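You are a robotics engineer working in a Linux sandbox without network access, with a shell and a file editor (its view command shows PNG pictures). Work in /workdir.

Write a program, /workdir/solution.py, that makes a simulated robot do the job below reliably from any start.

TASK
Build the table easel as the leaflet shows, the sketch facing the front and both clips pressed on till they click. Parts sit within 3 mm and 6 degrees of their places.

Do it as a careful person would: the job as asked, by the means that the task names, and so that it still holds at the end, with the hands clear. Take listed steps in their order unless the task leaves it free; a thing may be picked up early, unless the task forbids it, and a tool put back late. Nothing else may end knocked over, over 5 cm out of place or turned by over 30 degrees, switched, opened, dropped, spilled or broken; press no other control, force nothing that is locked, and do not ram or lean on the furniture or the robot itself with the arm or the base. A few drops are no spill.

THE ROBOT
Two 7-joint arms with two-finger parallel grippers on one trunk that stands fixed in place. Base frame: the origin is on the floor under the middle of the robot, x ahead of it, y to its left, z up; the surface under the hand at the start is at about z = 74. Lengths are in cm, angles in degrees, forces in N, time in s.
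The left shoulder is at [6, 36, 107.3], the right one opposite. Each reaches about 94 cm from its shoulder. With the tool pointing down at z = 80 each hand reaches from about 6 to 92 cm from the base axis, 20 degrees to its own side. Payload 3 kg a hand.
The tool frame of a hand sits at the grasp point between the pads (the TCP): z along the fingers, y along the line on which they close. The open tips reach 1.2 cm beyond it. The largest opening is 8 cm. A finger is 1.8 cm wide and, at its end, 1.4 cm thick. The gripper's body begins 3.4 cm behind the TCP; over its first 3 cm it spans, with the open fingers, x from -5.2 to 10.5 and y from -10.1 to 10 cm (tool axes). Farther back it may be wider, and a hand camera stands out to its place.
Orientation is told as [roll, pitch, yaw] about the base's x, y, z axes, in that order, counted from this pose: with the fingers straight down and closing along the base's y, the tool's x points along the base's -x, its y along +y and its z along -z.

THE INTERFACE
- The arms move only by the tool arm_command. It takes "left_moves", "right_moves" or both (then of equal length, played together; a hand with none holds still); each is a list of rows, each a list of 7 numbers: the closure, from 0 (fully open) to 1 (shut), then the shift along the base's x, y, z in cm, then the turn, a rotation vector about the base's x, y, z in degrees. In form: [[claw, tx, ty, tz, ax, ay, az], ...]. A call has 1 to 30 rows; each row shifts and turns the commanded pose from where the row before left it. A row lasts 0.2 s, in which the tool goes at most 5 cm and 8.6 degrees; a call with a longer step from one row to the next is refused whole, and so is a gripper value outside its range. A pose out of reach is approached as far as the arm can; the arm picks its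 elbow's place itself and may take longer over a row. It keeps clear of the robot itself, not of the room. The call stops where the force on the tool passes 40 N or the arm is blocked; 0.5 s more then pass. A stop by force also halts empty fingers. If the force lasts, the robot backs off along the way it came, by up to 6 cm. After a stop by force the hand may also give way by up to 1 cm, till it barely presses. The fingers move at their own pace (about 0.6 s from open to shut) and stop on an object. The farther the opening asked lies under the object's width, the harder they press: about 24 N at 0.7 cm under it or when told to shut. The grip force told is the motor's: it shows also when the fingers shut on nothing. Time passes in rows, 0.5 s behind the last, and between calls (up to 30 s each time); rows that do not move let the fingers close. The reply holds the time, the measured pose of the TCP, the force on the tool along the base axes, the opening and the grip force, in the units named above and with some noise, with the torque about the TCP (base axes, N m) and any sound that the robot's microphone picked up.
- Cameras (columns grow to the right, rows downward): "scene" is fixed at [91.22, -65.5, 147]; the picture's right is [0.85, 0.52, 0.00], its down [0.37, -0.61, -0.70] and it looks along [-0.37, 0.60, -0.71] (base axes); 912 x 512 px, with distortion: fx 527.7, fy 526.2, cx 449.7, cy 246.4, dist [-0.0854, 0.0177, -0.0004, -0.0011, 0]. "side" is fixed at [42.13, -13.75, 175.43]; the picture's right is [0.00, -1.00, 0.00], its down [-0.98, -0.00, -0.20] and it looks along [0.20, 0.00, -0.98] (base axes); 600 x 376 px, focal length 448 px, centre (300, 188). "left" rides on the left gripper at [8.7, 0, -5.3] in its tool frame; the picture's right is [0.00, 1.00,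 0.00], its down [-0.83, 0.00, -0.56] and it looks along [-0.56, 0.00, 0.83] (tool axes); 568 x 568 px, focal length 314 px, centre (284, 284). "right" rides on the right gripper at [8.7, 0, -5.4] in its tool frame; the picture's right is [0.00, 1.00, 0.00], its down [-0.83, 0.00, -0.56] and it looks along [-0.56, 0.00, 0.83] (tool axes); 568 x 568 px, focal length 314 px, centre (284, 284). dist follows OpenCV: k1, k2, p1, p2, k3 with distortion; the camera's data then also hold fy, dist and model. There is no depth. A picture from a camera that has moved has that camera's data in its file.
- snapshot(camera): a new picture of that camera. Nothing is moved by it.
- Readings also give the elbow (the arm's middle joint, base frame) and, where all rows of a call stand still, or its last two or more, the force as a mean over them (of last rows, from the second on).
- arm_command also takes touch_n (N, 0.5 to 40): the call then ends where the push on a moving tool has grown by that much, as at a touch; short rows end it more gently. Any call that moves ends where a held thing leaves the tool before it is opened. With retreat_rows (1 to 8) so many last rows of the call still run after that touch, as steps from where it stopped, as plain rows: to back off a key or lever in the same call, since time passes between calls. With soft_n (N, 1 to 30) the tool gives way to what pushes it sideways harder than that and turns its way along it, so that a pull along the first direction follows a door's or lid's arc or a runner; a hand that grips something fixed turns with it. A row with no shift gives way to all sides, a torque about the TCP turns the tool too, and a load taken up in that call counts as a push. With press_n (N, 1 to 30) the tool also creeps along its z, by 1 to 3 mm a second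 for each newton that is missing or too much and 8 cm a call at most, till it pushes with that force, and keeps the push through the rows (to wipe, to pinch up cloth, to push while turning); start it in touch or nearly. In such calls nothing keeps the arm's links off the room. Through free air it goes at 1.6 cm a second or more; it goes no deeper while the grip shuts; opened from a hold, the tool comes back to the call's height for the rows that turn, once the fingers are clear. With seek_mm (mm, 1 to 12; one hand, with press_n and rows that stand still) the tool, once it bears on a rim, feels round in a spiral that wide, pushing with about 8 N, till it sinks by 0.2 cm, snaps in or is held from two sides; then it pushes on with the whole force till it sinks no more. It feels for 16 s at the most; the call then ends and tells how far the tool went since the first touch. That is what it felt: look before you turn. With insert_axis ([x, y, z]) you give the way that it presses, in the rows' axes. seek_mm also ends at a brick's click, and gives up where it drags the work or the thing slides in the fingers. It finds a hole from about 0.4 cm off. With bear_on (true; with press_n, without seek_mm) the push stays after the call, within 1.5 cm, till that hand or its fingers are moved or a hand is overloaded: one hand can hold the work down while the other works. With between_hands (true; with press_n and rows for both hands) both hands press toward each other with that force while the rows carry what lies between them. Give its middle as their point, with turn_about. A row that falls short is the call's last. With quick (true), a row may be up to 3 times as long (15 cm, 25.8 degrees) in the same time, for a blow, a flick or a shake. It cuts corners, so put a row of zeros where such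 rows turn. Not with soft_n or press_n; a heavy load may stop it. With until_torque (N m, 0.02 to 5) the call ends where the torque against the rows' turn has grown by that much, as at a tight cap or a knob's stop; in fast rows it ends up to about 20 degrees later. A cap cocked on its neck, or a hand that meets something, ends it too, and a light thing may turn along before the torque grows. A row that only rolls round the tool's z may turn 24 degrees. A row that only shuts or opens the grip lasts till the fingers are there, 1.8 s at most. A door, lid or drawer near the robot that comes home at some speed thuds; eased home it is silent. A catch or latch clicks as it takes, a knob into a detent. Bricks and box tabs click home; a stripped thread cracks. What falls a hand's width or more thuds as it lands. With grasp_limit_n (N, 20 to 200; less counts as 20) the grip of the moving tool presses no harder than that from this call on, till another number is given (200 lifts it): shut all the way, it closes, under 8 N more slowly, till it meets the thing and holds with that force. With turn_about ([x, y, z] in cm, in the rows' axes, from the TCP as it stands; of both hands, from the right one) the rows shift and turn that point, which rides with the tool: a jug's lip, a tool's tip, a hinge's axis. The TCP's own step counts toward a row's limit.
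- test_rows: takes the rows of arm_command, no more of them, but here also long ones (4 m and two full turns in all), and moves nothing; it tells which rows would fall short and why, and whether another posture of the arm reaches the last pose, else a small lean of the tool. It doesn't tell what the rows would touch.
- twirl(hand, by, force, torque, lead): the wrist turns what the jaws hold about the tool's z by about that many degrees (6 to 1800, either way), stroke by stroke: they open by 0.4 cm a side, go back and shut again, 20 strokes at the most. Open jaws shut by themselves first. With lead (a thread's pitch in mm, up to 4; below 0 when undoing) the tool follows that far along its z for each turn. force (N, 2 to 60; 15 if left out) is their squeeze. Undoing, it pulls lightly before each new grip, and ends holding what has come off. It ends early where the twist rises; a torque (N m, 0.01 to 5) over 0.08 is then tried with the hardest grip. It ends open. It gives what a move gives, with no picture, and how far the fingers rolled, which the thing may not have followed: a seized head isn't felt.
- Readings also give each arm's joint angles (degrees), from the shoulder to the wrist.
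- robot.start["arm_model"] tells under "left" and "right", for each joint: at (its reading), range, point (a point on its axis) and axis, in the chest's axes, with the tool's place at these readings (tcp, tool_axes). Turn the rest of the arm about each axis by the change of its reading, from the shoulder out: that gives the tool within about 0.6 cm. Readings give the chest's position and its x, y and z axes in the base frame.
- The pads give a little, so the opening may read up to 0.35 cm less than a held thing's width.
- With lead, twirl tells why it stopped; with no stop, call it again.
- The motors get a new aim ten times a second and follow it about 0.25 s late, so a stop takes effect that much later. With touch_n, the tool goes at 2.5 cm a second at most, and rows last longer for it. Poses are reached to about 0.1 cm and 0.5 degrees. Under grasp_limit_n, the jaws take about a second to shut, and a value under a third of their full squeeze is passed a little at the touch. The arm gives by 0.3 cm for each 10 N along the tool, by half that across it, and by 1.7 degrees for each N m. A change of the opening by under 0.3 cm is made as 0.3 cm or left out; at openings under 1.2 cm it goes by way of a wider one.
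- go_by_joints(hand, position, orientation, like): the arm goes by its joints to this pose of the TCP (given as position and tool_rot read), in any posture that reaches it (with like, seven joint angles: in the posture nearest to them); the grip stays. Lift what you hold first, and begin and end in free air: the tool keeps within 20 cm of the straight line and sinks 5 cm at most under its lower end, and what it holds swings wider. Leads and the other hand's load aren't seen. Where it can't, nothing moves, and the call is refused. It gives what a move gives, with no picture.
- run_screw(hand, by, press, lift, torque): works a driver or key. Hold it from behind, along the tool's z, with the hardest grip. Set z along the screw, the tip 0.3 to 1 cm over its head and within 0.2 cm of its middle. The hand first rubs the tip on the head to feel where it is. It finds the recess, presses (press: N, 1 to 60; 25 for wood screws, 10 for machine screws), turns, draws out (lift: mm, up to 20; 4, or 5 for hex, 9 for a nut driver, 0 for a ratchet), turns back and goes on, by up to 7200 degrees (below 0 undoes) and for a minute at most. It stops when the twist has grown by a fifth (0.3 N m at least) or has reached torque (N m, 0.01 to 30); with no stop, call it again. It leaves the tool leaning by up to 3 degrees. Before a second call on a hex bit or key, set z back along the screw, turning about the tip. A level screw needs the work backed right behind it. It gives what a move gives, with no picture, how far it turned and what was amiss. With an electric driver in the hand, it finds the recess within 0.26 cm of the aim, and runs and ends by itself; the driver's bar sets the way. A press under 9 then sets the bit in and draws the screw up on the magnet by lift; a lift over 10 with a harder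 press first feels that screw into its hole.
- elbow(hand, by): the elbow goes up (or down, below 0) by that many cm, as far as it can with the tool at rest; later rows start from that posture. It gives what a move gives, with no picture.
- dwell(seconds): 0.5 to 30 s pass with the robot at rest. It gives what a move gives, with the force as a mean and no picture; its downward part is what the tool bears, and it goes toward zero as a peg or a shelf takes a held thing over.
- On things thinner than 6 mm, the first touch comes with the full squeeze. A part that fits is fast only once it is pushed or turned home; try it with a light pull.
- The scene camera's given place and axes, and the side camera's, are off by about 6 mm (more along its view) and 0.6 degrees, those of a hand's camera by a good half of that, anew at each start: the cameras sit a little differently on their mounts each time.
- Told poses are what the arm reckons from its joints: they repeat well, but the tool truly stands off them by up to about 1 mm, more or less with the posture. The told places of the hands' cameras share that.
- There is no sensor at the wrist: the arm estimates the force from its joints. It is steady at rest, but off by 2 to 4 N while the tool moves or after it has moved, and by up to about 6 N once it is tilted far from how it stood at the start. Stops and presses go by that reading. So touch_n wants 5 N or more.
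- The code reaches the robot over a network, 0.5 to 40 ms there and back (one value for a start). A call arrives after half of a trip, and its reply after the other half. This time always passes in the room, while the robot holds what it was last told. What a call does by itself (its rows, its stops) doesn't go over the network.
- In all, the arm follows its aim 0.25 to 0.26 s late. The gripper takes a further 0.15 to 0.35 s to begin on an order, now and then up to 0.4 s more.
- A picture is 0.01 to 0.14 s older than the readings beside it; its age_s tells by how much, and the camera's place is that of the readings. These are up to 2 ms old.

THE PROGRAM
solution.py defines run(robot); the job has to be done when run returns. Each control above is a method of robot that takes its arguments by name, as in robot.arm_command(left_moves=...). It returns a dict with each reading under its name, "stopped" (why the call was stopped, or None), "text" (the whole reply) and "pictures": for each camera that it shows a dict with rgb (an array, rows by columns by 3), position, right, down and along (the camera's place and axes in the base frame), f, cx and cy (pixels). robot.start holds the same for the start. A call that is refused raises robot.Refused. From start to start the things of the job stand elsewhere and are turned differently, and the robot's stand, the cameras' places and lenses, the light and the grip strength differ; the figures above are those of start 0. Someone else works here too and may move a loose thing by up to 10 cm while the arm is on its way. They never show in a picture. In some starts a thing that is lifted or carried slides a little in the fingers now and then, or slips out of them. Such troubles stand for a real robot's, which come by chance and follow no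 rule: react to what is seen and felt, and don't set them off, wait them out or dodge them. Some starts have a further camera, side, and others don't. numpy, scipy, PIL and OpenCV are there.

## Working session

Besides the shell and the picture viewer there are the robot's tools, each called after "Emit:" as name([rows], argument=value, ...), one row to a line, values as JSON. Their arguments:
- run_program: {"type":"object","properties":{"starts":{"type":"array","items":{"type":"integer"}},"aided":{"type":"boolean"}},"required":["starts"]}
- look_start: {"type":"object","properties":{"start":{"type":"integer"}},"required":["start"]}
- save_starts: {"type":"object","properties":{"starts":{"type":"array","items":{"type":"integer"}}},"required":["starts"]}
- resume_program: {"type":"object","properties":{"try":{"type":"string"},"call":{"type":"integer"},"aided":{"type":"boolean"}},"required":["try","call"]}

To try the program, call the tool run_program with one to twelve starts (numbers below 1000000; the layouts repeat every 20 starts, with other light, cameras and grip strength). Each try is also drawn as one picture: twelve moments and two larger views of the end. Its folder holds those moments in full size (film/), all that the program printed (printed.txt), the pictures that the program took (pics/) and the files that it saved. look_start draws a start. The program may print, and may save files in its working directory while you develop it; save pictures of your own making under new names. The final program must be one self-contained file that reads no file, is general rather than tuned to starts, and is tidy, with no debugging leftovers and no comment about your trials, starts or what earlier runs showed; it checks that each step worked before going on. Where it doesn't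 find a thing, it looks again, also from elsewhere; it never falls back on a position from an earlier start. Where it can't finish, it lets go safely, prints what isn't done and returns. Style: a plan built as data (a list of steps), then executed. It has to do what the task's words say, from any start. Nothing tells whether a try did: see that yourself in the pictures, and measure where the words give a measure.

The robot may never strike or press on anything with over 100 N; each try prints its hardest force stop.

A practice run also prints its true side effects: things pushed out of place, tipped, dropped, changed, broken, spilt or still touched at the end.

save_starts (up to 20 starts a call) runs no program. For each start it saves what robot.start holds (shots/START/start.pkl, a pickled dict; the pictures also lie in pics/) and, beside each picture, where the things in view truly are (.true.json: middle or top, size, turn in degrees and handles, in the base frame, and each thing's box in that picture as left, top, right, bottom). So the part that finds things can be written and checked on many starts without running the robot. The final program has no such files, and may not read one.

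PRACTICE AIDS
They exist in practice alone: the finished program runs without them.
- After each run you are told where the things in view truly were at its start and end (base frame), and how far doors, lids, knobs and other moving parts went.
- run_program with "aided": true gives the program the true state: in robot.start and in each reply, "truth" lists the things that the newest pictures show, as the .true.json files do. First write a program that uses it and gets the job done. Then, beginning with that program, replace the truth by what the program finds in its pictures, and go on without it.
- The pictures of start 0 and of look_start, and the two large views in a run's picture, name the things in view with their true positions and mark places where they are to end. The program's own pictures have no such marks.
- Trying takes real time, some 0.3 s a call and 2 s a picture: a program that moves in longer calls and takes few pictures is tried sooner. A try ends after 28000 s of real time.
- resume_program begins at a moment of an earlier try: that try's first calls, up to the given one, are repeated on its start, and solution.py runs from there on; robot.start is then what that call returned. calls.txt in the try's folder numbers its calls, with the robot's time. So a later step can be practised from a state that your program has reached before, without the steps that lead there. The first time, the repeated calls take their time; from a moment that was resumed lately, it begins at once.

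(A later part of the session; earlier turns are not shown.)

```bash
cd /workdir; cat src/f_arm.py src/g_room.py
```

```text
# ---------------------------------------------------------------------------- arms

WIDEST = 8.0
EASY_POSTURE = np.array([10.0, 10.0, 0.0, 115.0, 0.0, 55.0, -45.0])


class Trouble(Exception):
    """A step did not go as planned."""


class Mislaid(Trouble):
    """Things on the table don't stand as they were believed to."""


def reading_pose(reading, name):
    axes = Rotation.from_euler("xyz", reading[name + "_tool_rot"], degrees=True).as_matrix()
    return pose(reading[name + "_position"], axes @ TOOL_DOWN)


def between(a, b, part):
    """The pose that lies this part of the way from a to b."""
    spin = Rotation.from_matrix(b[:3, :3] @ a[:3, :3].T).as_rotvec()
    return pose(a[:3, 3] + part * (b[:3, 3] - a[:3, 3]), Rotation.from_rotvec(part * spin).as_matrix() @ a[:3, :3])


def divided(path, cm, degrees):
    """The path after its first pose, in steps no longer than these."""
    steps = []
    for a, b in zip(path, path[1:]):
        far, angle = difference(a, b)
        count = int(max(far / cm, angle / degrees)) + 1
        steps += [between(a, b, (i + 1) / count) for i in range(count)]
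    return steps


class Chain:
    """The joints of one arm. Works on many postures at once."""

    def __init__(self, model, chest):
        self.at = np.array(model["at"])
        self.low, self.high = np.array(model["range"]).T
        self.points = apply(chest, model["point"])
        self.axes = unit(np.array(model["axis"]) @ chest[:3, :3].T)
        self.tool = chest @ pose(model["tcp"], Rotation.from_matrix(np.transpose(model["tool_axes"])).as_matrix())

    def forward(self, postures):
        """Tool poses, and a point and the axis of every joint."""
        angles = np.radians(postures - self.at)
        frame = np.tile(np.eye(4), (len(angles), 1, 1))
        points, axes = [], []
        for angle, point, axis in zip(angles.T, self.points, self.axes):
            points.append(frame[:, :3, :3] @ point + frame[:, :3, 3])
            axes.append(frame[:, :3, :3] @ axis)
            joint = np.tile(np.eye(4), (len(angles), 1, 1))
            joint[:, :3, :3] = Rotation.from_rotvec(angle[:, None] * axis).as_matrix()
            joint[:, :3, 3] = point - joint[:, :3, :3] @ point
            frame = frame @ joint
        return frame @ self.tool, np.stack(points, 1), np.stack(axes, 1)

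    def solve(self, targets, seeds=None, margin=7.0):
        """Postures with the elbow up for these tool poses, and which of them are reached."""
        targets = np.asarray(targets)
        low, high = self.low + margin, self.high - margin
        low[3] = 38.0
        postures = self.guess(targets) if seeds is None else np.array(seeds, float)
        for step in range(40):
            postures = np.clip(postures, low, high)
            tools, points, axes = self.forward(postures)
            spin = Rotation.from_matrix(targets[:, :3, :3] @ tools[:, :3, :3].transpose(0, 2, 1)).as_rotvec()
            miss = np.c_[targets[:, :3, 3] - tools[:, :3, 3], 25 * spin]
            size = np.linalg.norm(miss, axis=1)
            if size.max() < 0.02 and step > 3:
                break
            slopes = np.concatenate([np.cross(axes, tools[:, None, :3, 3] - points), 25 * axes], axis=2)
            drift = np.radians(EASY_POSTURE - postures) * (0, 0, 0.2, 0, 0, 0, 0) * (step < 25)
            wanted = miss * np.minimum(1, 15 / (size + 1e-9))[:, None] - np.einsum("nj,njk->nk", drift, slopes)
            normal = slopes.transpose(0, 2, 1) @ slopes + 3 * np.eye(6)
            postures = postures + np.degrees(drift + (slopes @ np.linalg.solve(normal, wanted[:, :, None]))[:, :, 0])
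        return postures, size < 0.15

    def guess(self, targets):
        """The easy posture, swung toward each target and with the hand rolled to suit it."""
        postures = np.tile(EASY_POSTURE, (len(targets), 1))
        way = targets[:, :3, 3] - 20 * targets[:, :3, 2] - self.points[0]
        postures[:, 0] = np.degrees(np.arctan2(way[:, 1], way[:, 0])) * np.sign(self.axes[0, 2])
        tools, _, axes = self.forward(postures)
        spin = Rotation.from_matrix(targets[:, :3, :3] @ tools[:, :3, :3].transpose(0, 2, 1)).as_quat()
        roll = 2 * np.degrees(np.arctan2((spin[:, :3] * axes[:, 6]).sum(1), spin[:, 3]))
        postures[:, 6] += (roll + 180) % 360 - 180
        return postures


class Hand:
    """One arm with its gripper and camera."""

    def __init__(self, robot, name, readings):
        self.robot, self.name, self.readings = robot, name, readings
        chest = pose(readings["chest position"], np.transpose(readings["chest axes"]))
        self.chain = Chain(readings["arm_model"][name], chest)
        self.outward = np.sign(self.chain.points[0, 1])
        picture = robot.snapshot(camera=name)["pictures"][name]
        self.told_mount = inverse(self.tool) @ camera_pose(picture)
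        self.mount = self.told_mount.copy()
        self.closure = max(0.0, 1 - self.gap / WIDEST)
        self.aim = self.tool
        self.partner = self.table_shade = None
        self.clicked = False

    @property
    def tool(self):
        return reading_pose(self.readings, self.name)

    @property
    def gap(self):
        return self.readings[self.name + "_finger_gap"]

    @property
    def posture(self):
        return np.array(self.readings[self.name + "_joint angles"])

    @property
    def force(self):
        return np.array(self.readings[self.name + "_wrist_force"])

    def call(self, control, **arguments):
        try:
            reply = getattr(self.robot, control)(**arguments)
        except self.robot.Refused as refusal:
            raise Trouble(f"the robot refused a call: {refusal}") from refusal
        self.readings.update(reply)
        self.clicked |= any(sound in str(reply.get("heard")) for sound in ("snap", "click"))
        if "heard" in reply:  # dev
            note("heard", reply["heard"])
        return reply

    def rows(self, path):
        rows = []
        for a, b in zip([self.aim] + path, path):
            spin = Rotation.from_matrix(b[:3, :3] @ a[:3, :3].T).as_rotvec(degrees=True)
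            rows.append([float(v) for v in (self.closure, *(b[:3, 3] - a[:3, 3]), *spin)])
        return rows

    def can_follow(self, path):
        """Asks the robot whether its joints and its other arm allow this path."""
        rows = self.rows(path[::-(len(path) // 30 + 1)][::-1])
        return "fall short" not in self.call("test_rows", **{self.name + "_moves": rows})["text"]

    def move(self, *waypoints, pace=4.5, settle=0, **options):
        """Goes through these tool poses; tells whether a touch, if one was to be felt for, ended the move."""
        rows = self.rows(divided([self.aim, *waypoints], pace, 8.0) + [waypoints[-1]] * settle)
        for first in range(0, len(rows), 30):
            reply = self.call("arm_command", **{self.name + "_moves": rows[first:first + 30]}, **options)
            if reply["stopped"]:
                break
        far, angle = difference(waypoints[-1], self.tool)
        self.aim = between(waypoints[-1], self.tool, 1 if reply["stopped"] or far > 0.4 or angle > 1.5 else 0.25)
        if reply["stopped"] and ("touch_n" not in options or "left the tool" in reply["stopped"]):
            raise Trouble(reply["stopped"])
        return bool(reply["stopped"])

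    def creep(self, goal, touch_n=7):
        """A short, slow move that also makes up for what the arm has fallen short so far."""
        self.aim = between(self.aim, self.tool, 0.3)
        return self.move(goal, pace=0.15, settle=1, touch_n=touch_n)

    def stay(self, rows=1, **options):
        reply = self.call("arm_command", **{self.name + "_moves": [[float(self.closure)] + [0.0] * 6] * rows}, **options)
        if options or reply["stopped"]:
            self.aim = self.tool
        return reply

    def open_to(self, gap):
        self.closure = float(np.clip(1 - gap / WIDEST, 0, 1))
        return self.stay()

    def look(self):
        return View(self.robot.snapshot(camera=self.name)["pictures"][self.name], self)

    def tool_for_camera(self, position, pitch, yaw):
        """The tool pose with the camera at this place; at pitch 34 it looks straight down."""
        axes = turn(Z, yaw) @ turn(Y, pitch) @ TOOL_DOWN
        return pose(np.asarray(position, float) - axes @ self.mount[:3, 3], axes)


# ---------------------------------------------------------------------------- keeping clear

GRIPPER_POINTS = GRIPPER.outline(1.0)
BALL = 6.5
ROOMY = 1.5


def arm_balls(chain, posture):
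    """The middles of balls that cover the wrist and the forearm."""
    (tool,), (points,), (axes,) = chain.forward(posture[None])
    wrist, forearm = points[4], unit(points[3] - points[4])
    spots = [wrist + along * forearm + across * axes[5] for along in (0, 9) for across in (-5, 0, 5)]
    return np.array(spots + [wrist + 18 * forearm, wrist + 27 * forearm, points[3], apply(tool, -20 * Z)])


@functools.cache
def finger_points(gap):
    return fingers(gap).outline(0.4)


def arm_points(chain, posture, tool, gap):
    """Points over a whole arm, for the other one to keep clear of."""
    ball = BALL * unit(Solid([block((-1, 1), (-1, 1), (-1, 1))]).skin(0.5)[0])
    return np.vstack([apply(tool, GRIPPER_POINTS), apply(tool, finger_points(round(gap, 1))),
                      *(middle + ball for middle in arm_balls(chain, posture))])


class Room:
    """What a hand and its load must keep clear of: the table, the wall and a cloud of points."""

    def __init__(self, points, wall, grace=0.0):
        self.points, self.wall, self.grace = points, wall, grace

    def plus(self, *clouds):
        return Room(np.vstack([self.points, *clouds]), self.wall, self.grace)

    def eased(self):
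        """The same room with narrower margins, so that a plan under way is not given up for a hair's breadth."""
        return Room(self.points, self.wall, 0.12)

    def clearance(self, solid, frame, enough=3.0):
        """The distance of a solid at this pose from everything, as far as it is less than enough."""
        corners = apply(frame, solid.corners)
        near = self.points
        for axis, low, high in zip((2, 1, 0), corners.min(0)[::-1] - enough, corners.max(0)[::-1] + enough):
            near = near[(near[:, axis] > low) & (near[:, axis] < high)]
        return min(corners[:, 2].min() - TABLE + 0.1, self.wall - 1.5 - corners[:, 0].max(),
                   solid.distance(apply(inverse(frame), near)).min(initial=enough))

    def arm_clearance(self, chain, posture):
        balls = arm_balls(chain, posture)
        near = self.points[self.points[:, 2] > balls[:, 2].min() - BALL - 3]
        nearest = cdist(balls, near).min() if len(near) else np.inf
        return min(nearest, balls[:, 2].min() - TABLE, self.wall - balls[:, 0].max()) - BALL

    def spare(self, tool, gap, load=None):
        """The clearances of the gripper's body, the fingers and the load: a solid and its pose in the tool."""
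        return np.array([self.clearance(GRIPPER, tool), self.clearance(fingers(round(gap, 1)), tool),
                         self.clearance(load[0], tool @ load[1]) if load else 3])

    def way_out(self, tool, legs, gap, load=None):
        """Follows legs, each a direction and a length, and goes on along the last until there is room.

        Gives the cost of the way's narrowness and the poses at its bends and its end.
        """
        tightest, path = self.spare(tool, gap, load), []
        least = np.array([0.3, 0.12, min(-0.2, tightest[2] - 0.1)]) - self.grace
        for direction, length in legs:
            last = len(path) == len(legs) - 1
            for far in np.arange(0, 24 + 25 * self.grace if last else length, 1.5):
                spare = self.spare(shifted(tool, far * direction), gap, load)
                tightest = np.minimum(tightest, spare)
                if (tightest < least).any():
                    return np.inf, None
                if last and far >= length and spare.min() >= ROOMY:
                    cost = np.maximum((ROOMY, 0.45, -1) - tightest, 0) ** 2 @ (0.6, 6, 0)
                    return cost, path + [shifted(tool, far * direction)]
            tool = shifted(tool, length * direction)
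            path.append(tool)
        return np.inf, None

    def routes(self, hand, goal, gap, load=None):
        """Tool poses along ways to a goal that keep clear: low and direct ones first, then some that dodge."""
        chain, start = hand.chain, hand.tool
        (last,), (reached,) = chain.solve([goal], margin=2.0)
        at_ends = [self.spare(end, gap, load) - 0.4 for end in (start, goal)]
        arm_needs = min(0, self.arm_clearance(chain, hand.posture) - 0.4)
        dodges = (0 * Y, 16 * hand.outward * Y, -10 * start[:3, 2], 10 * hand.outward * Y - 10 * X)
        for margin, dodge in itertools.product((2.5, 1.0), dodges) if reached else ():
            for height in (0, *np.arange(min(start[2, 3], goal[2, 3]) + 4, 130, 4)):
                raised = [shifted(end, Z * max(height - end[2, 3], 0)) for end in (shifted(start, dodge), goal)]
                corners = [hand.posture, *chain.solve(raised, [hand.posture, last], margin=2.0)[0], last]
                postures = np.vstack([np.linspace(a, b, int(np.abs(b - a).max() / 2) + 2)[1:]
                                      for a, b in zip(corners, corners[1:])])
                tools = chain.forward(postures)[0]
                needed = np.minimum(margin, np.minimum(*(
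                    spare + 0.1 * np.linalg.norm(tools[:, :3, 3] - end[:3, 3], axis=1)[:, None]
                    for spare, end in zip(at_ends, (start, goal)))))
                if all((self.spare(tool, gap, load) >= least).all() and self.arm_clearance(chain, posture) > arm_needs
                       for tool, posture, least in zip(tools, postures, needed)):
                    yield thinned([start, *tools[:-1], goal])
                    break


def thinned(path):
    """As few of a path's poses as leave each step within one row."""
    kept = [path[0]]
    for here, after in zip(path[1:], path[2:]):
        far, angle = difference(kept[-1], after)
        if far > 4.2 or angle > 7.8:
            kept.append(here)
    return kept[1:] + [path[-1]]
```

```bash
cd /workdir; cat src/h_grips.py
```

```text
# ---------------------------------------------------------------------------- choosing a grip

# tool, closing: the tool's pose in the part's frame once it is held, and while the fingers close on it;
# slack: how much wider than the part they open for it; rock: by how many degrees it can rock between the pads.
Grip = namedtuple("Grip", "tool closing width cost slack rock", defaults=[1.6, 0.4])

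# Where each part can be pinched: the point between the pads, the line on which they close, the width, a cost.
PINCHES = {
    SIDE: [((0, 0.7, 12.3), X, 0.9, 0)] + [((0, y, z), X, 0.9, 4) for y, z in ((-4.6, 2), (4.8, 2), (0, 1.2), (2.4, 9))],
    RAIL: [((x, 0, z), Y, 0.9, 0.3 * abs(x) + cost) for x in (0, -0.6, 0.6, -3, 3, -7.5, 7.5)
           for z, cost in ((1.8, 0), (2.6, 0.4), (1.0, 2))],
    LEDGE: [((x, 0, z), Y, 2.9, 0.1 * abs(x) + cost) for x in (0, -4, 4, -8.3, 8.3, -8.8, 8.8)
            for z, cost in ((1.5, 0), (1.8, 0.3), (0.6, 2))],
    BOARD: [((x, 0, z), Y, 0.6, 0.2 * abs(x) + z - 13.3) for x in (0, -2.5, 2.5, -8.3, 8.3) for z in (13.3, 14.1)]
    + [((x, 0, z), Y, 0.6, 4) for x, z in ((-8.3, 8), (8.3, 8), (-8.3, 1.4), (0, 1.4), (8.3, 1.4))],
    CLIP: [((x, 0, 2.0), Y, 1.3, 3 * abs(x)) for x in (0, -0.4, 0.4, -0.9, 0.9)] + [((0, 0, 0.9), Y, 1.3, 4)],
    CUP: [(x * np.cross(across, Z) + z * Z, across, 3.6, 0.3 * abs(x) + cost) for across in (X, Y)
          for x in (0, -1.1, 1.1) for z, cost in ((4.6, 0), (5.3, 0.3), (6.0, 0.8), (0.8, 3))]
    + [(y * across + 5.2 * Z, across, 0.25, 2) for across in (X, Y) for y in (-1.675, 1.675)],
}
# A light bar that stands close to something may be taken askew: it tips into line with the pads.
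SKEWS = {RAIL: (0, -15, 15), LEDGE: (0, -12, 12)}
# The same for parts that lie flat, which only the fingertips get round. A side's upright is a wedge, and of
# the board they get only the ears beside its notches: such holds are a last resort.
WEDGE = turn(X, -7.7) @ Y
TIP_PINCHES = {
    SIDE: [((0, -3.9, 1.8), Z, 3.6, 1), ((0, 5.2, 2.3), Z, 4.6, 2)]
    + [((0, 0.13 + 0.1375 * z, z), WEDGE, 7.1 - 0.273 * z, 2) for z in (6.3, 8.5, 11)],
    RAIL: [((x, 0, 1.4), Z, 2.8, 1 + 0.1 * abs(x)) for x in (0, -2, 2, -4.3, 4.3, -7.4, 7.4, -7.9, 7.9)],
    LEDGE: [((x, 0, 1.15), Z, 2.3, 1 + 0.1 * abs(x)) for x in (0, -4, 4, -8.5, 8.5)],
    CLIP: [((0, 0, z), X, 3.0, 1) for z in (1.3, 1.9)] + [((0, 0, 1.3), Z, 2.6, 1)],
    CUP: [((0, 0, 3.0), Z, 6.0, 3)],
    BOARD: [((x, 0, 16.05), X, 2.4, 1) for x in (-8.3, 8.3)],
}
SLANTS = (-48, -42, -34, -25, -17, -8, 0, 8, 17, 25, 34, 42, 48)


def tool_axes(across, along):
    """The two ways to hold the tool along one line and close it along another: with the camera to either side."""
    return [np.c_[np.cross(way, along), way, along] for way in (across, -across)]


@functools.cache
def grips(kind):
    """All grips on a part: each pinch from every direction."""
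    found = []
    for (point, across, width, cost), skew in itertools.product(PINCHES[kind], SKEWS.get(kind, (0,))):
        for along in (turn(across, degrees) @ -Z for degrees in np.arange(0, 360, 7.5)):
            if not skew or along[2] < -0.8:
                found += [Grip(pose(point, axes), pose(point, turn(X, skew) @ axes), width, cost + abs(skew) / 5)
                          for axes in tool_axes(across, along)]
    thin = X if kind is SIDE else Y
    for (point, across, width, cost), down in itertools.product(TIP_PINCHES.get(kind, ()), (thin, -thin)):
        for degrees, slack in itertools.product((0,) if kind is BOARD else SLANTS, (1.6, 0.7)):
            along, slant = turn(across, degrees) @ down, np.tan(np.radians(degrees))
            tips = point + (kind.solid.high @ thin - 0.2) * down + 1.2 * slant * np.cross(across, down)
            tcp = tips - (1.2 + 0.9 * abs(slant)) * along
            found += [Grip(pose(tcp, axes), pose(tcp, axes), width, cost + (degrees / 35) ** 2 + 1.6 - slack, slack,
                           5.0 if across is WEDGE or kind is BOARD else 0.4) for axes in tool_axes(across, along)]
    return found


def lean(tool):
    return np.degrees(np.arccos(np.clip(-tool[..., 2, 2], -1, 1)))


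def strain(hand, tools, most_lean=62):
    """Postures for these tool poses and what each costs; out of reach costs without end."""
    tools = np.asarray(tools)
    postures, costs = np.zeros((len(tools), 7)), np.full(len(tools), np.inf)
    upright = lean(tools) < most_lean
    if upright.any():
        found, reached = hand.chain.solve(tools[upright])
        room = np.minimum(found - hand.chain.low, hand.chain.high - found).min(1)
        cost = (lean(tools[upright]) / 35) ** 2 + (np.maximum(25 - room, 0) / 12) ** 2
        cost += (np.maximum(60 - found[:, 3], 0) / 15) ** 2 + (np.maximum(np.abs(found[:, 4]) - 40, 0) / 50) ** 2
        cost += np.maximum(-hand.outward * tools[upright, 1, 3], 0) / 25
        postures[upright], costs[upright] = found, np.where(reached, cost, np.inf)
    return postures, costs


def cheapest(options, extra_cost, count=1, limit=14.0):
    """The best of some (cost, option) pairs, with a further cost that is worked out only where it can matter."""
    best = []
    for cost, option in sorted(options, key=lambda entry: entry[0]):
        if cost >= limit:
            break
        cost += extra_cost(option)
        if cost < limit:
            best = sorted(best + [(cost, option)], key=lambda entry: entry[0])[:count]
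            limit = best[-1][0] if len(best) == count else limit
    return best


def failures(setbacks, hand, grip):
    """How many of these failed moves were made by this hand with a grip like this one."""
    return sum(move.hand is hand and np.less(difference(move.grip.tool, grip.tool), (3, 25)).all() for move in setbacks)


class Site:
    """A pose from which a part is taken or to which it is put, with the ways to it for a hand.

    The part comes out of it along `out`, and is free once it has gone as far as `depth`.
    """

    def __init__(self, kind, frame, room, out=Z, depth=1.5, taking=False, firm=True, setbacks=()):
        self.kind, self.frame, self.room, self.out, self.depth, self.taking = kind, frame, room, out, depth, taking
        self.grips = [grip for grip in grips(kind) if (grip.rock < 1) == firm]
        self.setbacks, self.known = setbacks, {}

    def tool(self, grip):
        return self.frame @ (grip.closing if self.taking else grip.tool)

    def gap(self, grip):
        return grip.width + (grip.slack if self.taking else 1.0)

    def strains(self, hand, some):
        return strain(hand, np.reshape([self.tool(grip) for grip in some], (-1, 4, 4)))[1]

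    def within_reach(self, hand):
        """The grips that this hand can have here, as far as its joints go, and their costs."""
        if hand not in self.known:
            costs = self.strains(hand, self.grips)
            costs += [grip.cost + 3 * max(failures(self.setbacks, hand, grip) - 1, 0) for grip in self.grips]
            self.known[hand] = [grip for grip, cost in zip(self.grips, costs) if cost < np.inf], costs[costs < np.inf]
        return self.known[hand]

    def remembered(self, topic, grip, work_out):
        key = topic, grip.slack, self.tool(grip).tobytes()
            self.known[key] = work_out(self.tool(grip))

    def empty_way(self, grip):
        """The cost and the poses of the open hand's way out, which is also its way in."""
        def work_out(tool):
            part = apply(self.frame, self.kind.outline)
            if not self.taking:
                part = part[GRIPPER.distance(apply(inverse(tool), part)) > ROOMY]
            return self.room.plus(part).way_out(tool, [(-tool[:3, 2], 6)], self.gap(grip))
        return self.remembered("empty", grip, work_out)

    def loaded_way(self, grip):
        """The same for the hand with the part in it."""
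        load, free = (self.kind.solid, inverse(grip.tool)), (self.out, self.depth + 0.4)
        return self.remembered("loaded", grip, lambda tool: min(
            (self.room.way_out(tool, [free, (way, 1.5)], grip.width, load) for way in (self.out, -tool[:3, 2])),
            key=lambda found: found[0]))

    def cost(self, hand, grip, loaded=True):
        """What the narrowness here costs with this grip; without end if the hand or its arm has no room."""
        cost, path = self.empty_way(grip)
        if path and loaded:
            more, lifting = self.loaded_way(grip)
            cost, path = cost + more, lifting and path + lifting

        def arm_follows(tool):
            postures, reached = hand.chain.solve([tool, *path], margin=6 - 25 * self.room.grace)
            clearance = min(self.room.arm_clearance(hand.chain, posture) for posture in postures)
            return reached.all() and np.ptp(postures, axis=0).max() < 90 and clearance > 1.5 - 8 * self.room.grace
        return cost if path and self.remembered(hand.name, grip, arm_follows) else np.inf


class InHand:
    """Takes the place of the site that a part comes from, when a hand holds it already."""

    def __init__(self, thing, room):
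        self.kind, self.room, self.hand = thing.kind, room, thing.hand
        self.grips = [thing.grip._replace(tool=inverse(thing.frame))]
        far, angle = difference(thing.grip.tool, self.grips[0].tool)
        self.grips += [thing.grip] * int(far < 0.4 and angle < 5)

    def within_reach(self, hand):
        some = self.grips if hand is self.hand else []
        return some, 3.0 * np.arange(len(some))

    def cost(self, hand, grip):
        return 0.0


# ---------------------------------------------------------------------------- planning a move

# A hand with this grip brings the part to a site. There the other hand may take it over, with the onward grip.
Move = namedtuple("Move", "action hand grip site onward", defaults=[None])

# Balls that cover a gripper, as middle and radius, and places at which the two hands can meet.
GRIPPER_BALLS = np.array([(0, y, -7, 4.0) for y in (-7.5, -4, 0, 4, 7.5)] + [(0, y, -1.5, 1.8) for y in (-2, 2)]
                         + [(0, 0, z, 6.5) for z in (-15, -22)] + [(9.2, 0, -6.4, 3.0), (-3.5, 0, -6.4, 2.8)])
HANDS_APART = 2.0
MEETING_PLACES = list(itertools.product((46, 58), (-10, 0, 10), (94, 101, 108)))


def shortlist(hands, site, count, way=None):
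    """The cheapest hands and grips for one site alone; if a way up is given, such as can set the part down so."""
    options = [(cost, (hand, grip)) for hand in hands for grip, cost in zip(*site.within_reach(hand))
               if way is None or fits_on_table(way @ grip.tool, grip.width)]
    return cheapest(options, lambda option: site.cost(*option), count)


def fits_on_table(tool, gap):
    """Whether a hand at this pose over a level top leans little enough and keeps off that top."""
    return lean(tool) < 56 and min(apply(tool, solid.corners)[:, 2].min() for solid in (GRIPPER, fingers(gap))) > 0.05


def direct(hands, source, targets):
    """The cheapest move that brings a part straight to one of the targets."""
    options = []
    for hand in hands:
        some, costs = source.within_reach(hand)
        options += [(cost, Move("put in", hand, grip, target)) for target in targets
                    for grip, cost in zip(some, costs + target.strains(hand, some)) if grip.rock < 1]

    def narrowness(move):
        if move.site.empty_way(move.grip)[0] == np.inf:
            return np.inf
        return source.cost(move.hand, move.grip) + move.site.cost(move.hand, move.grip)
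    return cheapest(options, narrowness)


def setting_down(hands, source, way, spots_for):
    """The cheapest move that sets a part down this way up at a spot on the table."""
    holds = shortlist(hands, source, 25, way)
    spots = spots_for(way) if holds else []
    options = [(cost + more, Move("set down", hand, grip, spot)) for cost, (hand, grip) in holds if spots
               for spot, more in zip(spots, strain(hand, [spot.tool(grip) for spot in spots])[1])]
    return cheapest(options, lambda move: move.site.cost(move.hand, move.grip), limit=24)


def by_way_of(hands, source, targets, way, spots_for):
    """The same for a spot from which another grip leads to one of the targets."""
    firsts = shortlist(hands, source, 25, way)
    seconds = [entry for target in targets if firsts for entry in shortlist(hands, target, 5, way)]
    spots = spots_for(way) if seconds else []
    if not spots:
        return []
    ups = [Site(spot.kind, spot.frame, spot.room, depth=spot.depth, taking=True) for spot in spots]
    putting, taking = (np.array([cost + strain(hand, [site.tool(grip) for site in sites])[1]
                                 for cost, (hand, grip) in holds]) for holds, sites in ((firsts, spots), (seconds, ups)))
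    least = putting.min(0) + taking.min(0)
    moves = {}

    def narrowness(i):
        down = cheapest(zip(putting[:, i], (hold for _, hold in firsts)), lambda hold: spots[i].cost(*hold))
        up = down and cheapest(zip(taking[:, i], (hold for _, hold in seconds)), lambda hold: ups[i].cost(*hold))
        moves[i] = down and Move("set down", *down[0][1], spots[i])
        return down[0][0] + up[0][0] - least[i] if up else np.inf
    return [(cost, moves[i]) for cost, i in cheapest(zip(least, range(len(spots))), narrowness, limit=24)]


def crowding(ours, theirs):
    """What it costs to have two grippers on a part at once, for every pair of these grips."""
    radii, costs = GRIPPER_BALLS[:, 3], []
    balls = np.vstack([apply(grip.tool, GRIPPER_BALLS[:, :3]) for grip in theirs])
    ways = np.array([grip.tool[:3, 2] for grip in theirs])
    for grip in ours:
        gaps = (cdist(balls, apply(grip.tool, GRIPPER_BALLS[:, :3])) - radii).min(1).reshape(len(theirs), -1)
        gaps, angles = (gaps - radii).min(1), np.degrees(np.arccos(np.clip(ways @ grip.tool[:3, 2], -1, 1)))
        costs.append(np.where(gaps > HANDS_APART, np.maximum(6 - gaps, 0) ** 2 / 4, np.inf)
                     + np.maximum(angles - 100, 0) / 20)
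    return np.array(costs)


def from_hand_to_hand(hands, source, targets, and_back=False):
    """The cheapest move to the other hand, which takes the part with a grip that leads to one of the targets.

    With `and_back` it takes it with one from which the first hand can get such a grip.
    """
    options = []
    for giver, taker in (hands, hands[::-1]):
        firsts = shortlist([giver], source, 60)
        lasts = [entry for target in targets if firsts for entry in shortlist([giver if and_back else taker], target, 60)]
        if lasts:
            (here, givings), (there, takings) = (
                (np.array([cost for cost, _ in some]), [grip for _, (_, grip) in some]) for some in (firsts, lasts))
            if and_back:
                middles = [grip for grip in grips(source.kind) if grip.slack > 1 > grip.rock]
                there = (crowding(takings, middles) + there[:, None]).min(0) + [grip.cost / 4 for grip in middles]
                takings = middles
            costs = here[:, None] + there + crowding(givings, takings)
            options += [(costs[i, j], (giver, givings[i], taker, takings[j])) for i, j in np.argwhere(costs < 25)]
    found, tried = [], []
    for cost, (giver, giving, taker, taking) in sorted(options, key=lambda entry: entry[0])[:2000]:
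        relation = inverse(giving.tool) @ taking.tool
        if len(found) < 4 and len(tried) < 25 and not any(
                hand is giver and difference(relation, other)[1] < 12 for hand, other in tried):
            tried.append((giver, relation))
            found += [(cost + more, Move("hand over", giver, giving, site, taking))
                      for more, site in meeting(source, giver, giving, taker, taking)]
    return sorted(found, key=lambda entry: entry[0])[:1]


def meeting(source, giver, giving, taker, taking):
    """The best site in the air for a handover: both tools lean alike, each to the side of its own arm."""
    across = unit(apply(giving.tool, -20 * Z) - apply(taking.tool, -20 * Z)) * giver.outward
    ahead = unit(np.cross(across, 0.01 * taking.tool[:3, 0] - giving.tool[:3, 2] - taking.tool[:3, 2]))
    centred = pose(axes=[ahead, across, np.cross(ahead, across)]) @ pose(-(giving.tool + taking.tool)[:3, 3] / 2)
    frames = [pose(place, turn(Z, yaw) @ turn(Y, pitch)) @ centred
              for place in MEETING_PLACES for yaw in range(-50, 51, 25) for pitch in range(0, 360, 30)]
    (givers, here), (takers, there) = (strain(hand, np.array(frames) @ grip.tool, most_lean=95)
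                                       for hand, grip in ((giver, giving), (taker, taking)))

    def narrowness(i):
        if cdist(arm_balls(giver.chain, givers[i]), arm_balls(taker.chain, takers[i])).min() < 2 * BALL + 4:
            return np.inf
        cost = Site(source.kind, frames[i], source.room, depth=0).cost(giver, giving)
        for hand, grip, other, theirs, posture in ((taker, taking, giver, giving, givers[i]),
                                                   (giver, giving, taker, taking, takers[i])):
            if cost < np.inf:
                room = source.room.plus(arm_points(other.chain, posture, frames[i] @ theirs.tool, theirs.width + 1.0))
                cost += Site(source.kind, frames[i], room, taking=hand is taker).cost(hand, grip, loaded=False)
        return cost
    costs = here + there + [(frame[2, 3] - TABLE) / 20 for frame in frames]
    likely = sorted(zip(costs, range(len(frames))))[:40]
    return [(cost, Site(source.kind, frames[i], source.room, depth=0))
            for cost, i in cheapest(likely, narrowness, limit=30)]


def presses(kind, frame):
    """Poses of the nearly shut fingers just over a lying part, from which their tips can come down on it."""
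    skin, middle, found = apply(frame, kind.skin), apply(frame, kind.skin.mean(0)), []
    top = skin[kind.skin_normals @ frame[2, :3] > 0.7]
    reach = np.linalg.norm(top - middle, axis=1).max()
    for offset in [0 * X] + [way * reach * 0.55 for way in (X, -X, Y, -Y, Z, -Z)] * int(reach > 6):
        aim = middle + frame[:3, :3] @ offset
        near = top[np.linalg.norm((top - aim)[:, :2], axis=1) < 1.7]
        if len(near) and (not offset.any() or abs(frame[2, :3] @ unit(offset)) < 0.7):
            spot = np.r_[aim[:2], near[:, 2].max() + 0.5]
            for yaw, tilt in itertools.product(range(0, 360, 15), (0, -17, 17, -34, 34)):
                axes = turn(Z, yaw) @ turn(Y, tilt) @ TOOL_DOWN
                tool = inverse(frame) @ pose(spot - axes @ (-0.9 * np.sign(tilt), 0, 1.2), axes)
                found.append(Grip(tool, tool, 0.0, offset.any() + abs(tilt) / 20, 1.2))
    return found


def dragged(hands, source, bare):
    """The best move that slides a lying part into the open: if it can, to where the fingers get round it."""
    kind, start, room = source.kind, source.frame, source.room
    corners, middle = apply(start, kind.solid.corners), apply(start, kind.skin.mean(0))
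    near = room.points[np.linalg.norm(room.points - middle, axis=1) < 30]
    low, others = near[near[:, 2] < corners[:, 2].max() + 0.5], cKDTree(near)
    free = cKDTree(np.vstack([bare, apply(start, kind.skin)[:, :2]]))
    some = presses(kind, start) if corners[:, 2].min() < TABLE + 2.5 and np.ptp(corners[:, 2]) < 5.5 else []
    holds = cheapest([(cost + press.cost, (hand, press)) for hand in hands if some
                      for press, cost in zip(some, source.strains(hand, some))],
                     lambda hold: source.cost(*hold, loaded=False), count=30)

    def leeway(frame):
        return kind.solid.distance(apply(inverse(frame), low)).min(initial=3)

    def openness(frame):
        return np.minimum(others.query(apply(frame, kind.skin[::5]) + Z)[0], 8).mean()
    ends, least = [], min(leeway(start), 0.4) - 0.15
    for heading, far, spin in itertools.product(range(0, 360, 10), (2.5, 4.5, 7, 10, 14), (0, -25, 25)) if holds else ():
        end = pose(middle + far * turn(Z, heading) @ X, turn(Z, spin)) @ pose(-middle) @ start
        gain = openness(end) - openness(start)
        if (gain > 0.2 and free.query(apply(end, kind.solid.corners)[:, :2])[0].max() < 0.9
                and all(leeway(frame) > least for frame in divided([start, end], 1, 6))):
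            ends.append((far / 5 + abs(spin) / 20 - gain, end))
    found = []
    for cost, end in sorted(ends, key=lambda entry: entry[0])[:24]:
        way = [Site(kind, frame, room, taking=True) for frame in divided([start, end], 3, 15)]
        for pressing, hold in cheapest(holds, lambda hold: max(site.cost(*hold, loaded=False) for site in way[::-1])):
            pinches = shortlist(hands, Site(kind, settled(kind, end), room, taking=True), 1)
            found.append((cost + pressing + (pinches[0][0] if pinches else 15), Move("drag", *hold, way[-1])))
    return sorted(found, key=lambda entry: entry[0])[:1]


def lookouts(hand, room, hiders, points, blind):
    """Tool poses, well apart, from which a free hand sees these points, looking across the direction `blind`."""
    angles = list(itertools.product(range(0, 360, 15), (110, 125, 140), range(0, 360, 45)))
    cameras = [(far, pose(points.mean(0) - far * axes[:, 2], axes @ turn(X, aside)))
               for axes in Rotation.from_euler("ZXZ", angles, degrees=True).as_matrix()
               for far in (22, 27, 33, 40) for aside in (8, -20)]
    tools = np.array([camera for _, camera in cameras]) @ inverse(hand.mount)
    sights = unit(points.mean(0) - np.array([camera[:3, 3] for _, camera in cameras]))
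    postures, costs = strain(hand, tools)
    costs = 0.3 * costs + [(far / 20) ** 2 for far, _ in cameras] + 6 * (sights @ blind) ** 2 + 2 * sights[:, 2] ** 2

    @functools.cache
    def hindrance(i):
        if room.spare(tools[i], WIDEST).min() < 3 or room.arm_clearance(hand.chain, postures[i]) < 3.5:
            return np.inf
        seen_from = inverse(cameras[i][1])
        solids = [(solid, seen_from @ frame) for solid, frame in hiders + [(fingers(WIDEST), tools[i])]]
        return 7 * (first_hit(solids, apply(seen_from, points)) < 0.99).mean()
    for _ in range(4):
        for _, i in cheapest(zip(costs, range(len(tools))), hindrance):
            costs[np.linalg.norm(tools[:, :3, 3] - tools[i, :3, 3], axis=1) < 14] = np.inf
            yield tools[i]
```

```bash
cd /workdir; cat src/i_bench.py src/k_plan.py
```

```text
# ---------------------------------------------------------------------------- the bench

KIT = {BASE: 1, RACK: 1, HOLDER: 1, SIDE: 2, BOARD: 1, CLIP: 2, LEDGE: 1, RAIL: 2, CUP: 1}
# Camera places for the left hand, with pitch and yaw; the right hand's are their mirror images.
LOOKOUTS = [((40, 26, 119), 24, 0), ((60, 24, 119), 24, 0), ((56, 32, 115), 12, -85), ((54, 14, 115), 15, 65)]
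MORE_LOOKOUTS = [((34, 18, 116), 34, -35), ((70, 17, 118), 8, 0), ((48, 42, 117), 22, -45)]
CONFIRMED, CERTAIN = 0.5, 0.62
ABOUT_TURN = pose(axes=turn(Z, 180))


class Bench:
    """The table, what is known of the things on it, and the two hands that look at them."""

    def __init__(self, robot):
        readings = dict(robot.start)
        self.hands = [Hand(robot, name, readings) for name in ("left", "right")]
        self.hands[0].partner, self.hands[1].partner = reversed(self.hands)
        self.things, self.seated, self.pressed_on = [], {}, set()
        self.backdrop, self.wall, self.bare = np.zeros((0, 3)), np.inf, np.zeros((0, 2))

    def all_of(self, kind):
        return [thing for thing in self.things if thing.kind is kind]

    @property
    def base(self):
        if not self.all_of(BASE):
            raise Trouble("the base is not to be seen")
        return self.all_of(BASE)[0]

    def held(self, hand):
        return next((thing for thing in self.things if thing.hand is hand), None)

    # ---- moving about

    def room(self, *without):
        clouds = [apply(t.pose, t.kind.outline) for t in self.things if t not in without]
        return Room(np.vstack([self.backdrop, *clouds]), self.wall)

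    def with_arm(self, room, hand):
        return room.plus(arm_points(hand.chain, hand.posture, hand.tool, hand.gap))

    def travel(self, hand, goal):
        thing = self.held(hand)
        room = self.with_arm(self.room(thing), hand.partner)
        gap = hand.gap if thing else max(hand.gap, WIDEST * (1 - hand.closure))
        route = next(filter(hand.can_follow, room.routes(hand, goal, gap, thing and (thing.kind.solid, thing.frame))), None)
        if route is None:
            raise Trouble(f"there is no clear way for the {hand.name} hand")
        hand.move(*route, settle=1)
        if difference(hand.tool, goal)[0] > 1:
            raise Trouble(f"the {hand.name} hand fell short")

    def park(self, hand, insist=True):
        """Takes a hand out to its side, and the other one first if that is in its way."""
        goal = pose((36, 56 * hand.outward, 113), TOOL_DOWN)
        try:
            if difference(hand.tool, goal)[0] > 3:
                self.travel(hand, goal)
        except Trouble:
            if not insist:
                raise
            self.park(hand.partner, insist=False)
            self.travel(hand, goal)

    # ---- looking

    def survey(self):
        """Looks the table over from above, adjusts the cameras and finds everything."""
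        for hand in self.hands:
            hand.move(shifted(hand.tool, Z * (113 - hand.tool[2, 3])))
        views = self.look_round(LOOKOUTS)
        for hand in self.hands:
            hand.table_shade = table_shade([view for view in views if view.hand is hand])
        hints = self.take_stock(views, self.hands)
        self.backdrop, self.wall, self.bare = Chart(views, self.things).backdrop()
        self.search(views, hints, self.hands)
        unknowns = {thing: at_rest(thing, 0.15, 1) for thing in self.things}
        unknowns.update({hand: mount_error(hand, 0.2, 0.2) for hand in self.hands})
        unknowns.update({view: Unknown(np.eye(4), 0.04, 0.05) for view in views})
        Fit(views, unknowns, self.things).refine(((6, 2.5), (4, 1.5), (4, 1.2))).commit()
        self.sort_out()

    def review(self, place=None, doubted=None):
        """Looks the table over again, closely at one place, and brings what is known of it up to date."""
        views = self.look_at(place) if place is not None else []
        for hand in self.hands:
            self.park(hand)
        views += self.look_round(LOOKOUTS)
        if doubted in self.things:
            self.reconsider(doubted, views)
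        self.take_stock(views)
        if self.all_of(BASE) and not self.measure_easel(views, roughly=True):
            self.forget(self.base, *self.seated.values())
        for thing in sorted(self.things, key=lambda thing: list(KIT).index(thing.kind)):
            if thing.hand is None:
                share, count = Fit(views, {thing: at_rest(thing, 0.05, 0.5)}, self.things).refine().support()[thing]
                if share < 0.6 and count > 20:
                    note("doubt", thing.kind.name, share, count)
                    self.reconsider(thing, views)
        self.search(views, self.take_stock(views))
        self.sort_out()
        for step in PLAN:  # dev
            if step.name in self.seated:  # dev
                thing, seat = self.seated[step.name], self.base.pose @ step.seat  # dev
                note("  seated", step.name, to_twist(inverse(seat) @ thing.pose @ nearest_twin(step.kind, thing.pose, seat)) * (1, 1, 1, 57.3, 57.3, 57.3))
        if not any(map(self.held, self.hands)):
            self.bare = Chart(views, self.things).backdrop()[2]

    def reconsider(self, thing, views):
        """Keeps a thing's pose, unless another one explains the pictures clearly better or none does.

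        Little can be seen of a part that is built in, so it takes more to believe that it has left its seat.
        """
        present = Fit(views, {thing: at_rest(thing, 0.05, 0.5)}, self.things).refine().quality(thing)
        self.things.remove(thing)
        quality, fit = self.find(thing.kind, views, [thing.pose])
        note("reconsider", thing.kind.name, present, quality)
        if quality > (max(present + 0.25, CERTAIN) if thing in self.seated.values() else max(present + 0.12, CONFIRMED)):
            thing.frame = fit.commit().things[0].frame
            note("moved", thing.middle(), thing.pose[2, :3])
        elif present < 0.3:
            return self.forget(thing)
        self.things.append(thing)

    def forget(self, *things):
        self.things = [thing for thing in self.things if thing not in things]
        self.seated = {name: thing for name, thing in self.seated.items() if thing not in things}

    def sort_out(self):
        """Works out which parts are in their seats. Of a clip, only its click tells."""
        self.seated = {}
        for step in PLAN if self.all_of(BASE) else ():
            for thing in self.all_of(step.kind):
                there = apart(step.kind, thing.pose, self.seat(step)) < 1.5
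                if there and thing.hand is None and (step.name in self.pressed_on if step.press else self.sits(thing, step)):
                    self.seated[step.name] = thing

    def undone(self):
        return [step for step in PLAN if step.name not in {*self.seated, *self.pressed_on}]

    def sits(self, thing, step):
        """Whether a part is right down in its seat. It may lean there, as the rails will set a side upright."""
        seat = self.seat(step)
        miss = inverse(seat) @ thing.pose @ nearest_twin(step.kind, thing.pose, seat)
        feet = apply(miss, np.outer(step.notches, X)) - np.outer(step.notches, X)
        return (np.abs(feet + 0.15 * Z) < (0.3, 0.5, 0.35)).all() and difference(miss, np.eye(4))[1] < 5.5

    def look_round(self, lookouts):
        views, free = [], [hand for hand in self.hands if not self.held(hand)]
        for (x, y, z), pitch, yaw in lookouts:
            for hand in free:
                hand.move(hand.tool_for_camera((x, y * hand.outward, z), pitch, yaw * hand.outward))
            views += [hand.look() for hand in free]
        return views

    def look_at(self, place):
        """Close pictures of one place, from as many sides as a free hand can get to."""
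        views = []
        for hand in sorted(self.hands, key=lambda hand: -hand.outward * place[1]):
            if not self.held(hand) and len(views) < 2:
                self.park(hand.partner)
                for pitch, yaw in ((30, 0), (5, -70), (0, 0), (5, 70)):
                    along = (turn(Z, yaw) @ turn(Y, pitch) @ TOOL_DOWN @ hand.mount[:3, :3])[:, 2]
                    camera = (*place[:2], TABLE + 2) - 36 * along
                    with contextlib.suppress(Trouble):
                        self.travel(hand, hand.tool_for_camera(camera, pitch, yaw))
                        views.append(hand.look())
                self.park(hand)
        return views

    def missing(self):
        return [kind for kind, count in KIT.items() for _ in range(count - len(self.all_of(kind)))]

    def search(self, views, hints, hands=()):
        """Takes more pictures while something is missing: from elsewhere, and of what looked most like it."""
        for close in (True, False, True):
            if self.missing() and (hints or not close):
                for hand in self.hands:
                    self.park(hand)
                views += sum(map(self.look_at, hints[:2]), []) if close else self.look_round(MORE_LOOKOUTS)
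                hints = self.take_stock(views, hands)

    def take_stock(self, views, hands=()):
        """Looks in these pictures for all that is missing; gives the places where something is in doubt."""
        hints = []
        for kind in self.missing():
            quality, fit = self.find(kind, views, hands=hands if kind is BASE else ())
            if quality > CONFIRMED:
                self.things.append(fit.commit().things[0])
                note("found", kind.name, quality, self.things[-1].middle(), self.things[-1].pose[2, :3])
            elif fit:
                hints.append(fit.things[0].middle())
        return hints

    def find(self, kind, views, former=(), hands=()):
        """The quality and the fit of the best pose for one more thing of this kind."""
        load = [(rider, seat) for rider, seat in STORED.get(kind, ()) if rider is not RAIL and not self.seated]
        best = 0.0, None
        for guesses, askew in self.guesses(kind, views, former):
            best = max(best, recognise(kind, guesses, views, self.things, load, hands, askew), key=lambda found: found[0])
            note("seeking", kind.name, len(guesses), askew, best[0])
            if best[0] > CERTAIN or (best[0] > CONFIRMED and kind not in PINCHES):
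                break
        return best

    def guesses(self, kind, views, former):
        """Lists of poses to try, the likeliest first: the part's usual places, the table, and on top of things."""
        seats = [stand.pose @ seat for stand in self.things for stored, seat in STORED.get(stand.kind, ())
                 if stored is kind]
        seats += [seat @ ABOUT_TURN for seat in seats if len(kind.twins) == 1]
        seats += [self.base.pose @ step.seat for step in PLAN if step.kind is kind and self.all_of(BASE)]
        seats = [seat for seat in seats if not crowded(Thing(kind, seat), self.all_of(kind), 0.3)]
        yield [*former, *seats], False
        chart, ways = Chart(views, self.things), resting(kind)
        lying = chart.guesses(kind, ways[1:], [TABLE], 6) if kind in PINCHES else []
        yield chart.guesses(kind, ways[:1], [TABLE], 8) + lying, False
        if kind in PINCHES:
            yield [*former, *chart.guesses(kind, ways, [TABLE + 1.1, TABLE + 2.0], 8)], True

    def relocate(self, thing, view, freedom=at_rest, wary=False):
        """Corrects a part's pose from a close picture; tells whether it is still there."""
        fit = Fit([view], {thing: freedom(thing, 0.5, 3)}, self.things)
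        share, count = fit.search(pixels_for(1.5, thing, [view])).refine().support(wary)[thing]
        note("relocate", thing.kind.name, fit.colouring(thing), share, count, fit.twists()[:3], np.degrees(fit.twists()[3:]))
        there = share * count / (count + 4) > (0.55 if wary else 0.42) and fit.colouring(thing) > 0.3
        if there:
            fit.commit()
        return there

    def refit(self, thing, views, slight, *large):
        """Adjusts a part's pose slightly, or by much if that explains the pictures clearly better.

        Gives the share of its edges that the pictures then confirm.
        """
        best = Fit(views, {thing: slight}, self.things).refine()
        share, count = best.support(inner=0.3)[thing]
        for unknown in large:
            fit = Fit(views, {thing: unknown}, self.things).search(36).refine()
            support = fit.support(inner=0.3)[thing]
            if support[0] > share + 0.04 + 2 / (count + 1) and unknown.plausible():
                note("refit", thing.kind.name, share, support, fit.twists()[:3], np.degrees(fit.twists()[3:]))
                best, (share, count) = fit, support
            if share > 0.82:
                break
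        best.commit()
        return share

    def measure_easel(self, views, held=None, roughly=False):
        """Corrects the poses of the base, the parts on it and a part in a hand; tells whether the easel is there.

        All pictures but the first may be a little out, as the two arms don't reckon quite alike.
        """
        base, riders = self.base, dict.fromkeys(self.seated.values(), self.base)
        if roughly:
            Fit(views, {base: at_rest(base, 0.5, 1.6)}, self.things, riders).search(20).commit()
        unknowns = {self.seated[step.name]: in_seat(self.seated[step.name], base.pose @ step.seat)
                    for step in PLAN if step.name in self.seated}
        unknowns.update({view: Unknown(view.hand.mount, 0.08, 0.12) for view in views[1:]})
        unknowns.update({base: at_rest(base, 0.12, 0.4)} | ({held: in_fingers(held, 0.1, 1)} if held else {}))
        fit = Fit(views, unknowns, self.things, riders).refine(((9, 3.5), (5, 2), (4, 1.2)))
        support = fit.support(wary=False)
        note("measure", *(f"{t.kind.name[:2]} {support[t][0]:.2f}/{support[t][1]}" for t in support),
             *(unknowns[v].twist[:3] for v in views[1:2]))
        shares, counts = np.transpose([support[thing] for thing in support if thing is not held])
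        fit.commit()
        return shares @ counts > CONFIRMED * counts.sum()

    def bearings(self, step):
        """The points at which a part touches others in its seat: as planned, and as those parts truly stand."""
        points, planned, actual = apply(self.base.pose @ step.seat, step.kind.outline), [], []
        earlier = itertools.takewhile(lambda other: other is not step, PLAN)
        bearers = [(self.base.pose @ done.seat, self.seated[done.name]) for done in earlier if done.name in self.seated]
        for place, bearer in [(self.base.pose, self.base), *bearers]:
            planned.append(points[bearer.kind.solid.distance(apply(inverse(place), points)) < 0.3])
            actual.append(apply(bearer.pose @ nearest_twin(bearer.kind, bearer.pose, place) @ inverse(place), planned[-1]))
        return np.vstack(planned), np.vstack(actual)

    def seat(self, step):
        """Where a part has to go: its place in the plan, moved as the parts that bear it are."""
        planned, actual = self.bearings(step)
        if not len(planned):
            return self.base.pose @ step.seat
        spin = Rotation.align_vectors(actual - actual.mean(0), planned - planned.mean(0))[0].as_matrix()
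        return pose(actual.mean(0), spin) @ pose(-planned.mean(0)) @ self.base.pose @ step.seat

    def spots(self, thing, way):
        """Sites on the bare table, the most open ones first, at which a part could be set down this way up."""
        room, bare, solid = self.room(thing), cKDTree(self.bare), thing.kind.solid
        tall = cKDTree(room.points[room.points[:, 2] > TABLE + 3, :2])
        middles = sorted(self.bare[::23], key=lambda at: 0.15 * np.linalg.norm(at - (55, 0)) - min(tall.query(at)[0], 18))
        extent = np.vstack([block(*zip(solid.low - 1.5, solid.high + 1.5)), thing.kind.skin[::9]])
        chosen, spots = [], []
        for middle in middles:
            if len(spots) < 200 and all(np.linalg.norm(middle - other) > 6 for other in chosen):
                frames = [pose((*middle, TABLE), turn(Z, yaw)) @ way for yaw in np.arange(0, 360, 22.5)]
                frames = [frame for frame in frames if bare.query(apply(frame, extent)[:, :2])[0].max() < CELL
                          and room.clearance(solid, shifted(frame, Z)) > 0.99]
                chosen += [middle] * bool(frames)
                spots += frames
        return [Site(thing.kind, spot, room, depth=0.5) for spot in spots]


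# ---------------------------------------------------------------------------- the plan

# number: that of the leaflet's step; seat: the part's pose in the base's frame; notches: where along its length
# it bears; out: the way in which it comes out of its seat; entry: how it is held off its seat while it goes in;
# press: the forces that are tried in turn till it clicks.
Step = namedtuple("Step", "number name kind seat rims notches out entry press", defaults=[(0,), Z, np.eye(4), ()])
# A height over the seat at which the part can catch, its play there along x and y, and how far back it is held.
Rim = namedtuple("Rim", "height play aside", defaults=[0.0])

LEAN = turn(X, -18.6)
BOARD_SEAT = pose((-2.5, -2.66, 5.4), LEAN) @ pose((0, -0.3, 0))
SOCKET_RIMS = [Rim(1.2, (0.06, 0.06))]
# A rail first catches the loose sides' prongs in its notches, and only then drops into theirs.
RAIL_RIMS = [Rim(2.8, (0.06, 0), aside=0.25), Rim(1.4, (0.02, 0.05))]
CLIP_RIMS = [Rim(1.48, (0.03, 0.07)), Rim(0.5, (0.13, 0))]
PLAN = [
    Step(2, "left side", SIDE, pose((-8.5, 0, 0.8)), SOCKET_RIMS),
    Step(2, "right side", SIDE, pose((3.5, 0, 0.8)), SOCKET_RIMS),
    Step(3, "low rail", RAIL, pose((-2.5, 4.8, 2.6)), RAIL_RIMS, (-6, 6)),
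    Step(4, "top rail", RAIL, pose((-2.5, 2.2, 13.0)), RAIL_RIMS, (-6, 6)),
    Step(5, "ledge", LEDGE, pose((-2.5, -3.95, 3.8)), [Rim(0.6, (0.08, 0.08))], (-6, 6)),
    Step(6, "board", BOARD, BOARD_SEAT, [Rim(0.7, (0, 0.1))], entry=pose((0, -0.04, 0), turn(X, 0.7))),
    Step(7, "left clip", CLIP, BOARD_SEAT @ pose((-5.5, 0, 13.52)), CLIP_RIMS, out=LEAN @ Z, press=(18, 30)),
    Step(7, "right clip", CLIP, BOARD_SEAT @ pose((5.5, 0, 13.52)), CLIP_RIMS, out=LEAN @ Z, press=(18, 30)),
    Step(8, "cup", CUP, pose((9.2, 3.0, 0.8)), SOCKET_RIMS),
]
MOST_MOVES, MOST_DEAD_ENDS = 14, 4


def note(*a):
    pass


def run(robot):
    builder, moves = Builder(robot), Counter()

    def attempt(work, *arguments):
        try:
            work(*arguments)
        except Trouble as trouble:
            print(f"Looking again, because {trouble}.")
            note("TROUBLE", trouble)
            with contextlib.suppress(Trouble):
                builder.recover(trouble)

    attempt(builder.survey)
    while builder.undone() and moves[builder.undone()[0].name] < MOST_MOVES and builder.dead_ends < MOST_DEAD_ENDS:
        moves[builder.undone()[0].name] += 1
        attempt(builder.advance, builder.next_step())
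        if not builder.undone():
            attempt(builder.review)
    builder.finish()
    left = ", ".join(step.name for step in builder.undone())
    print(f"Not done: {left}." if left else "The easel is built.")
```

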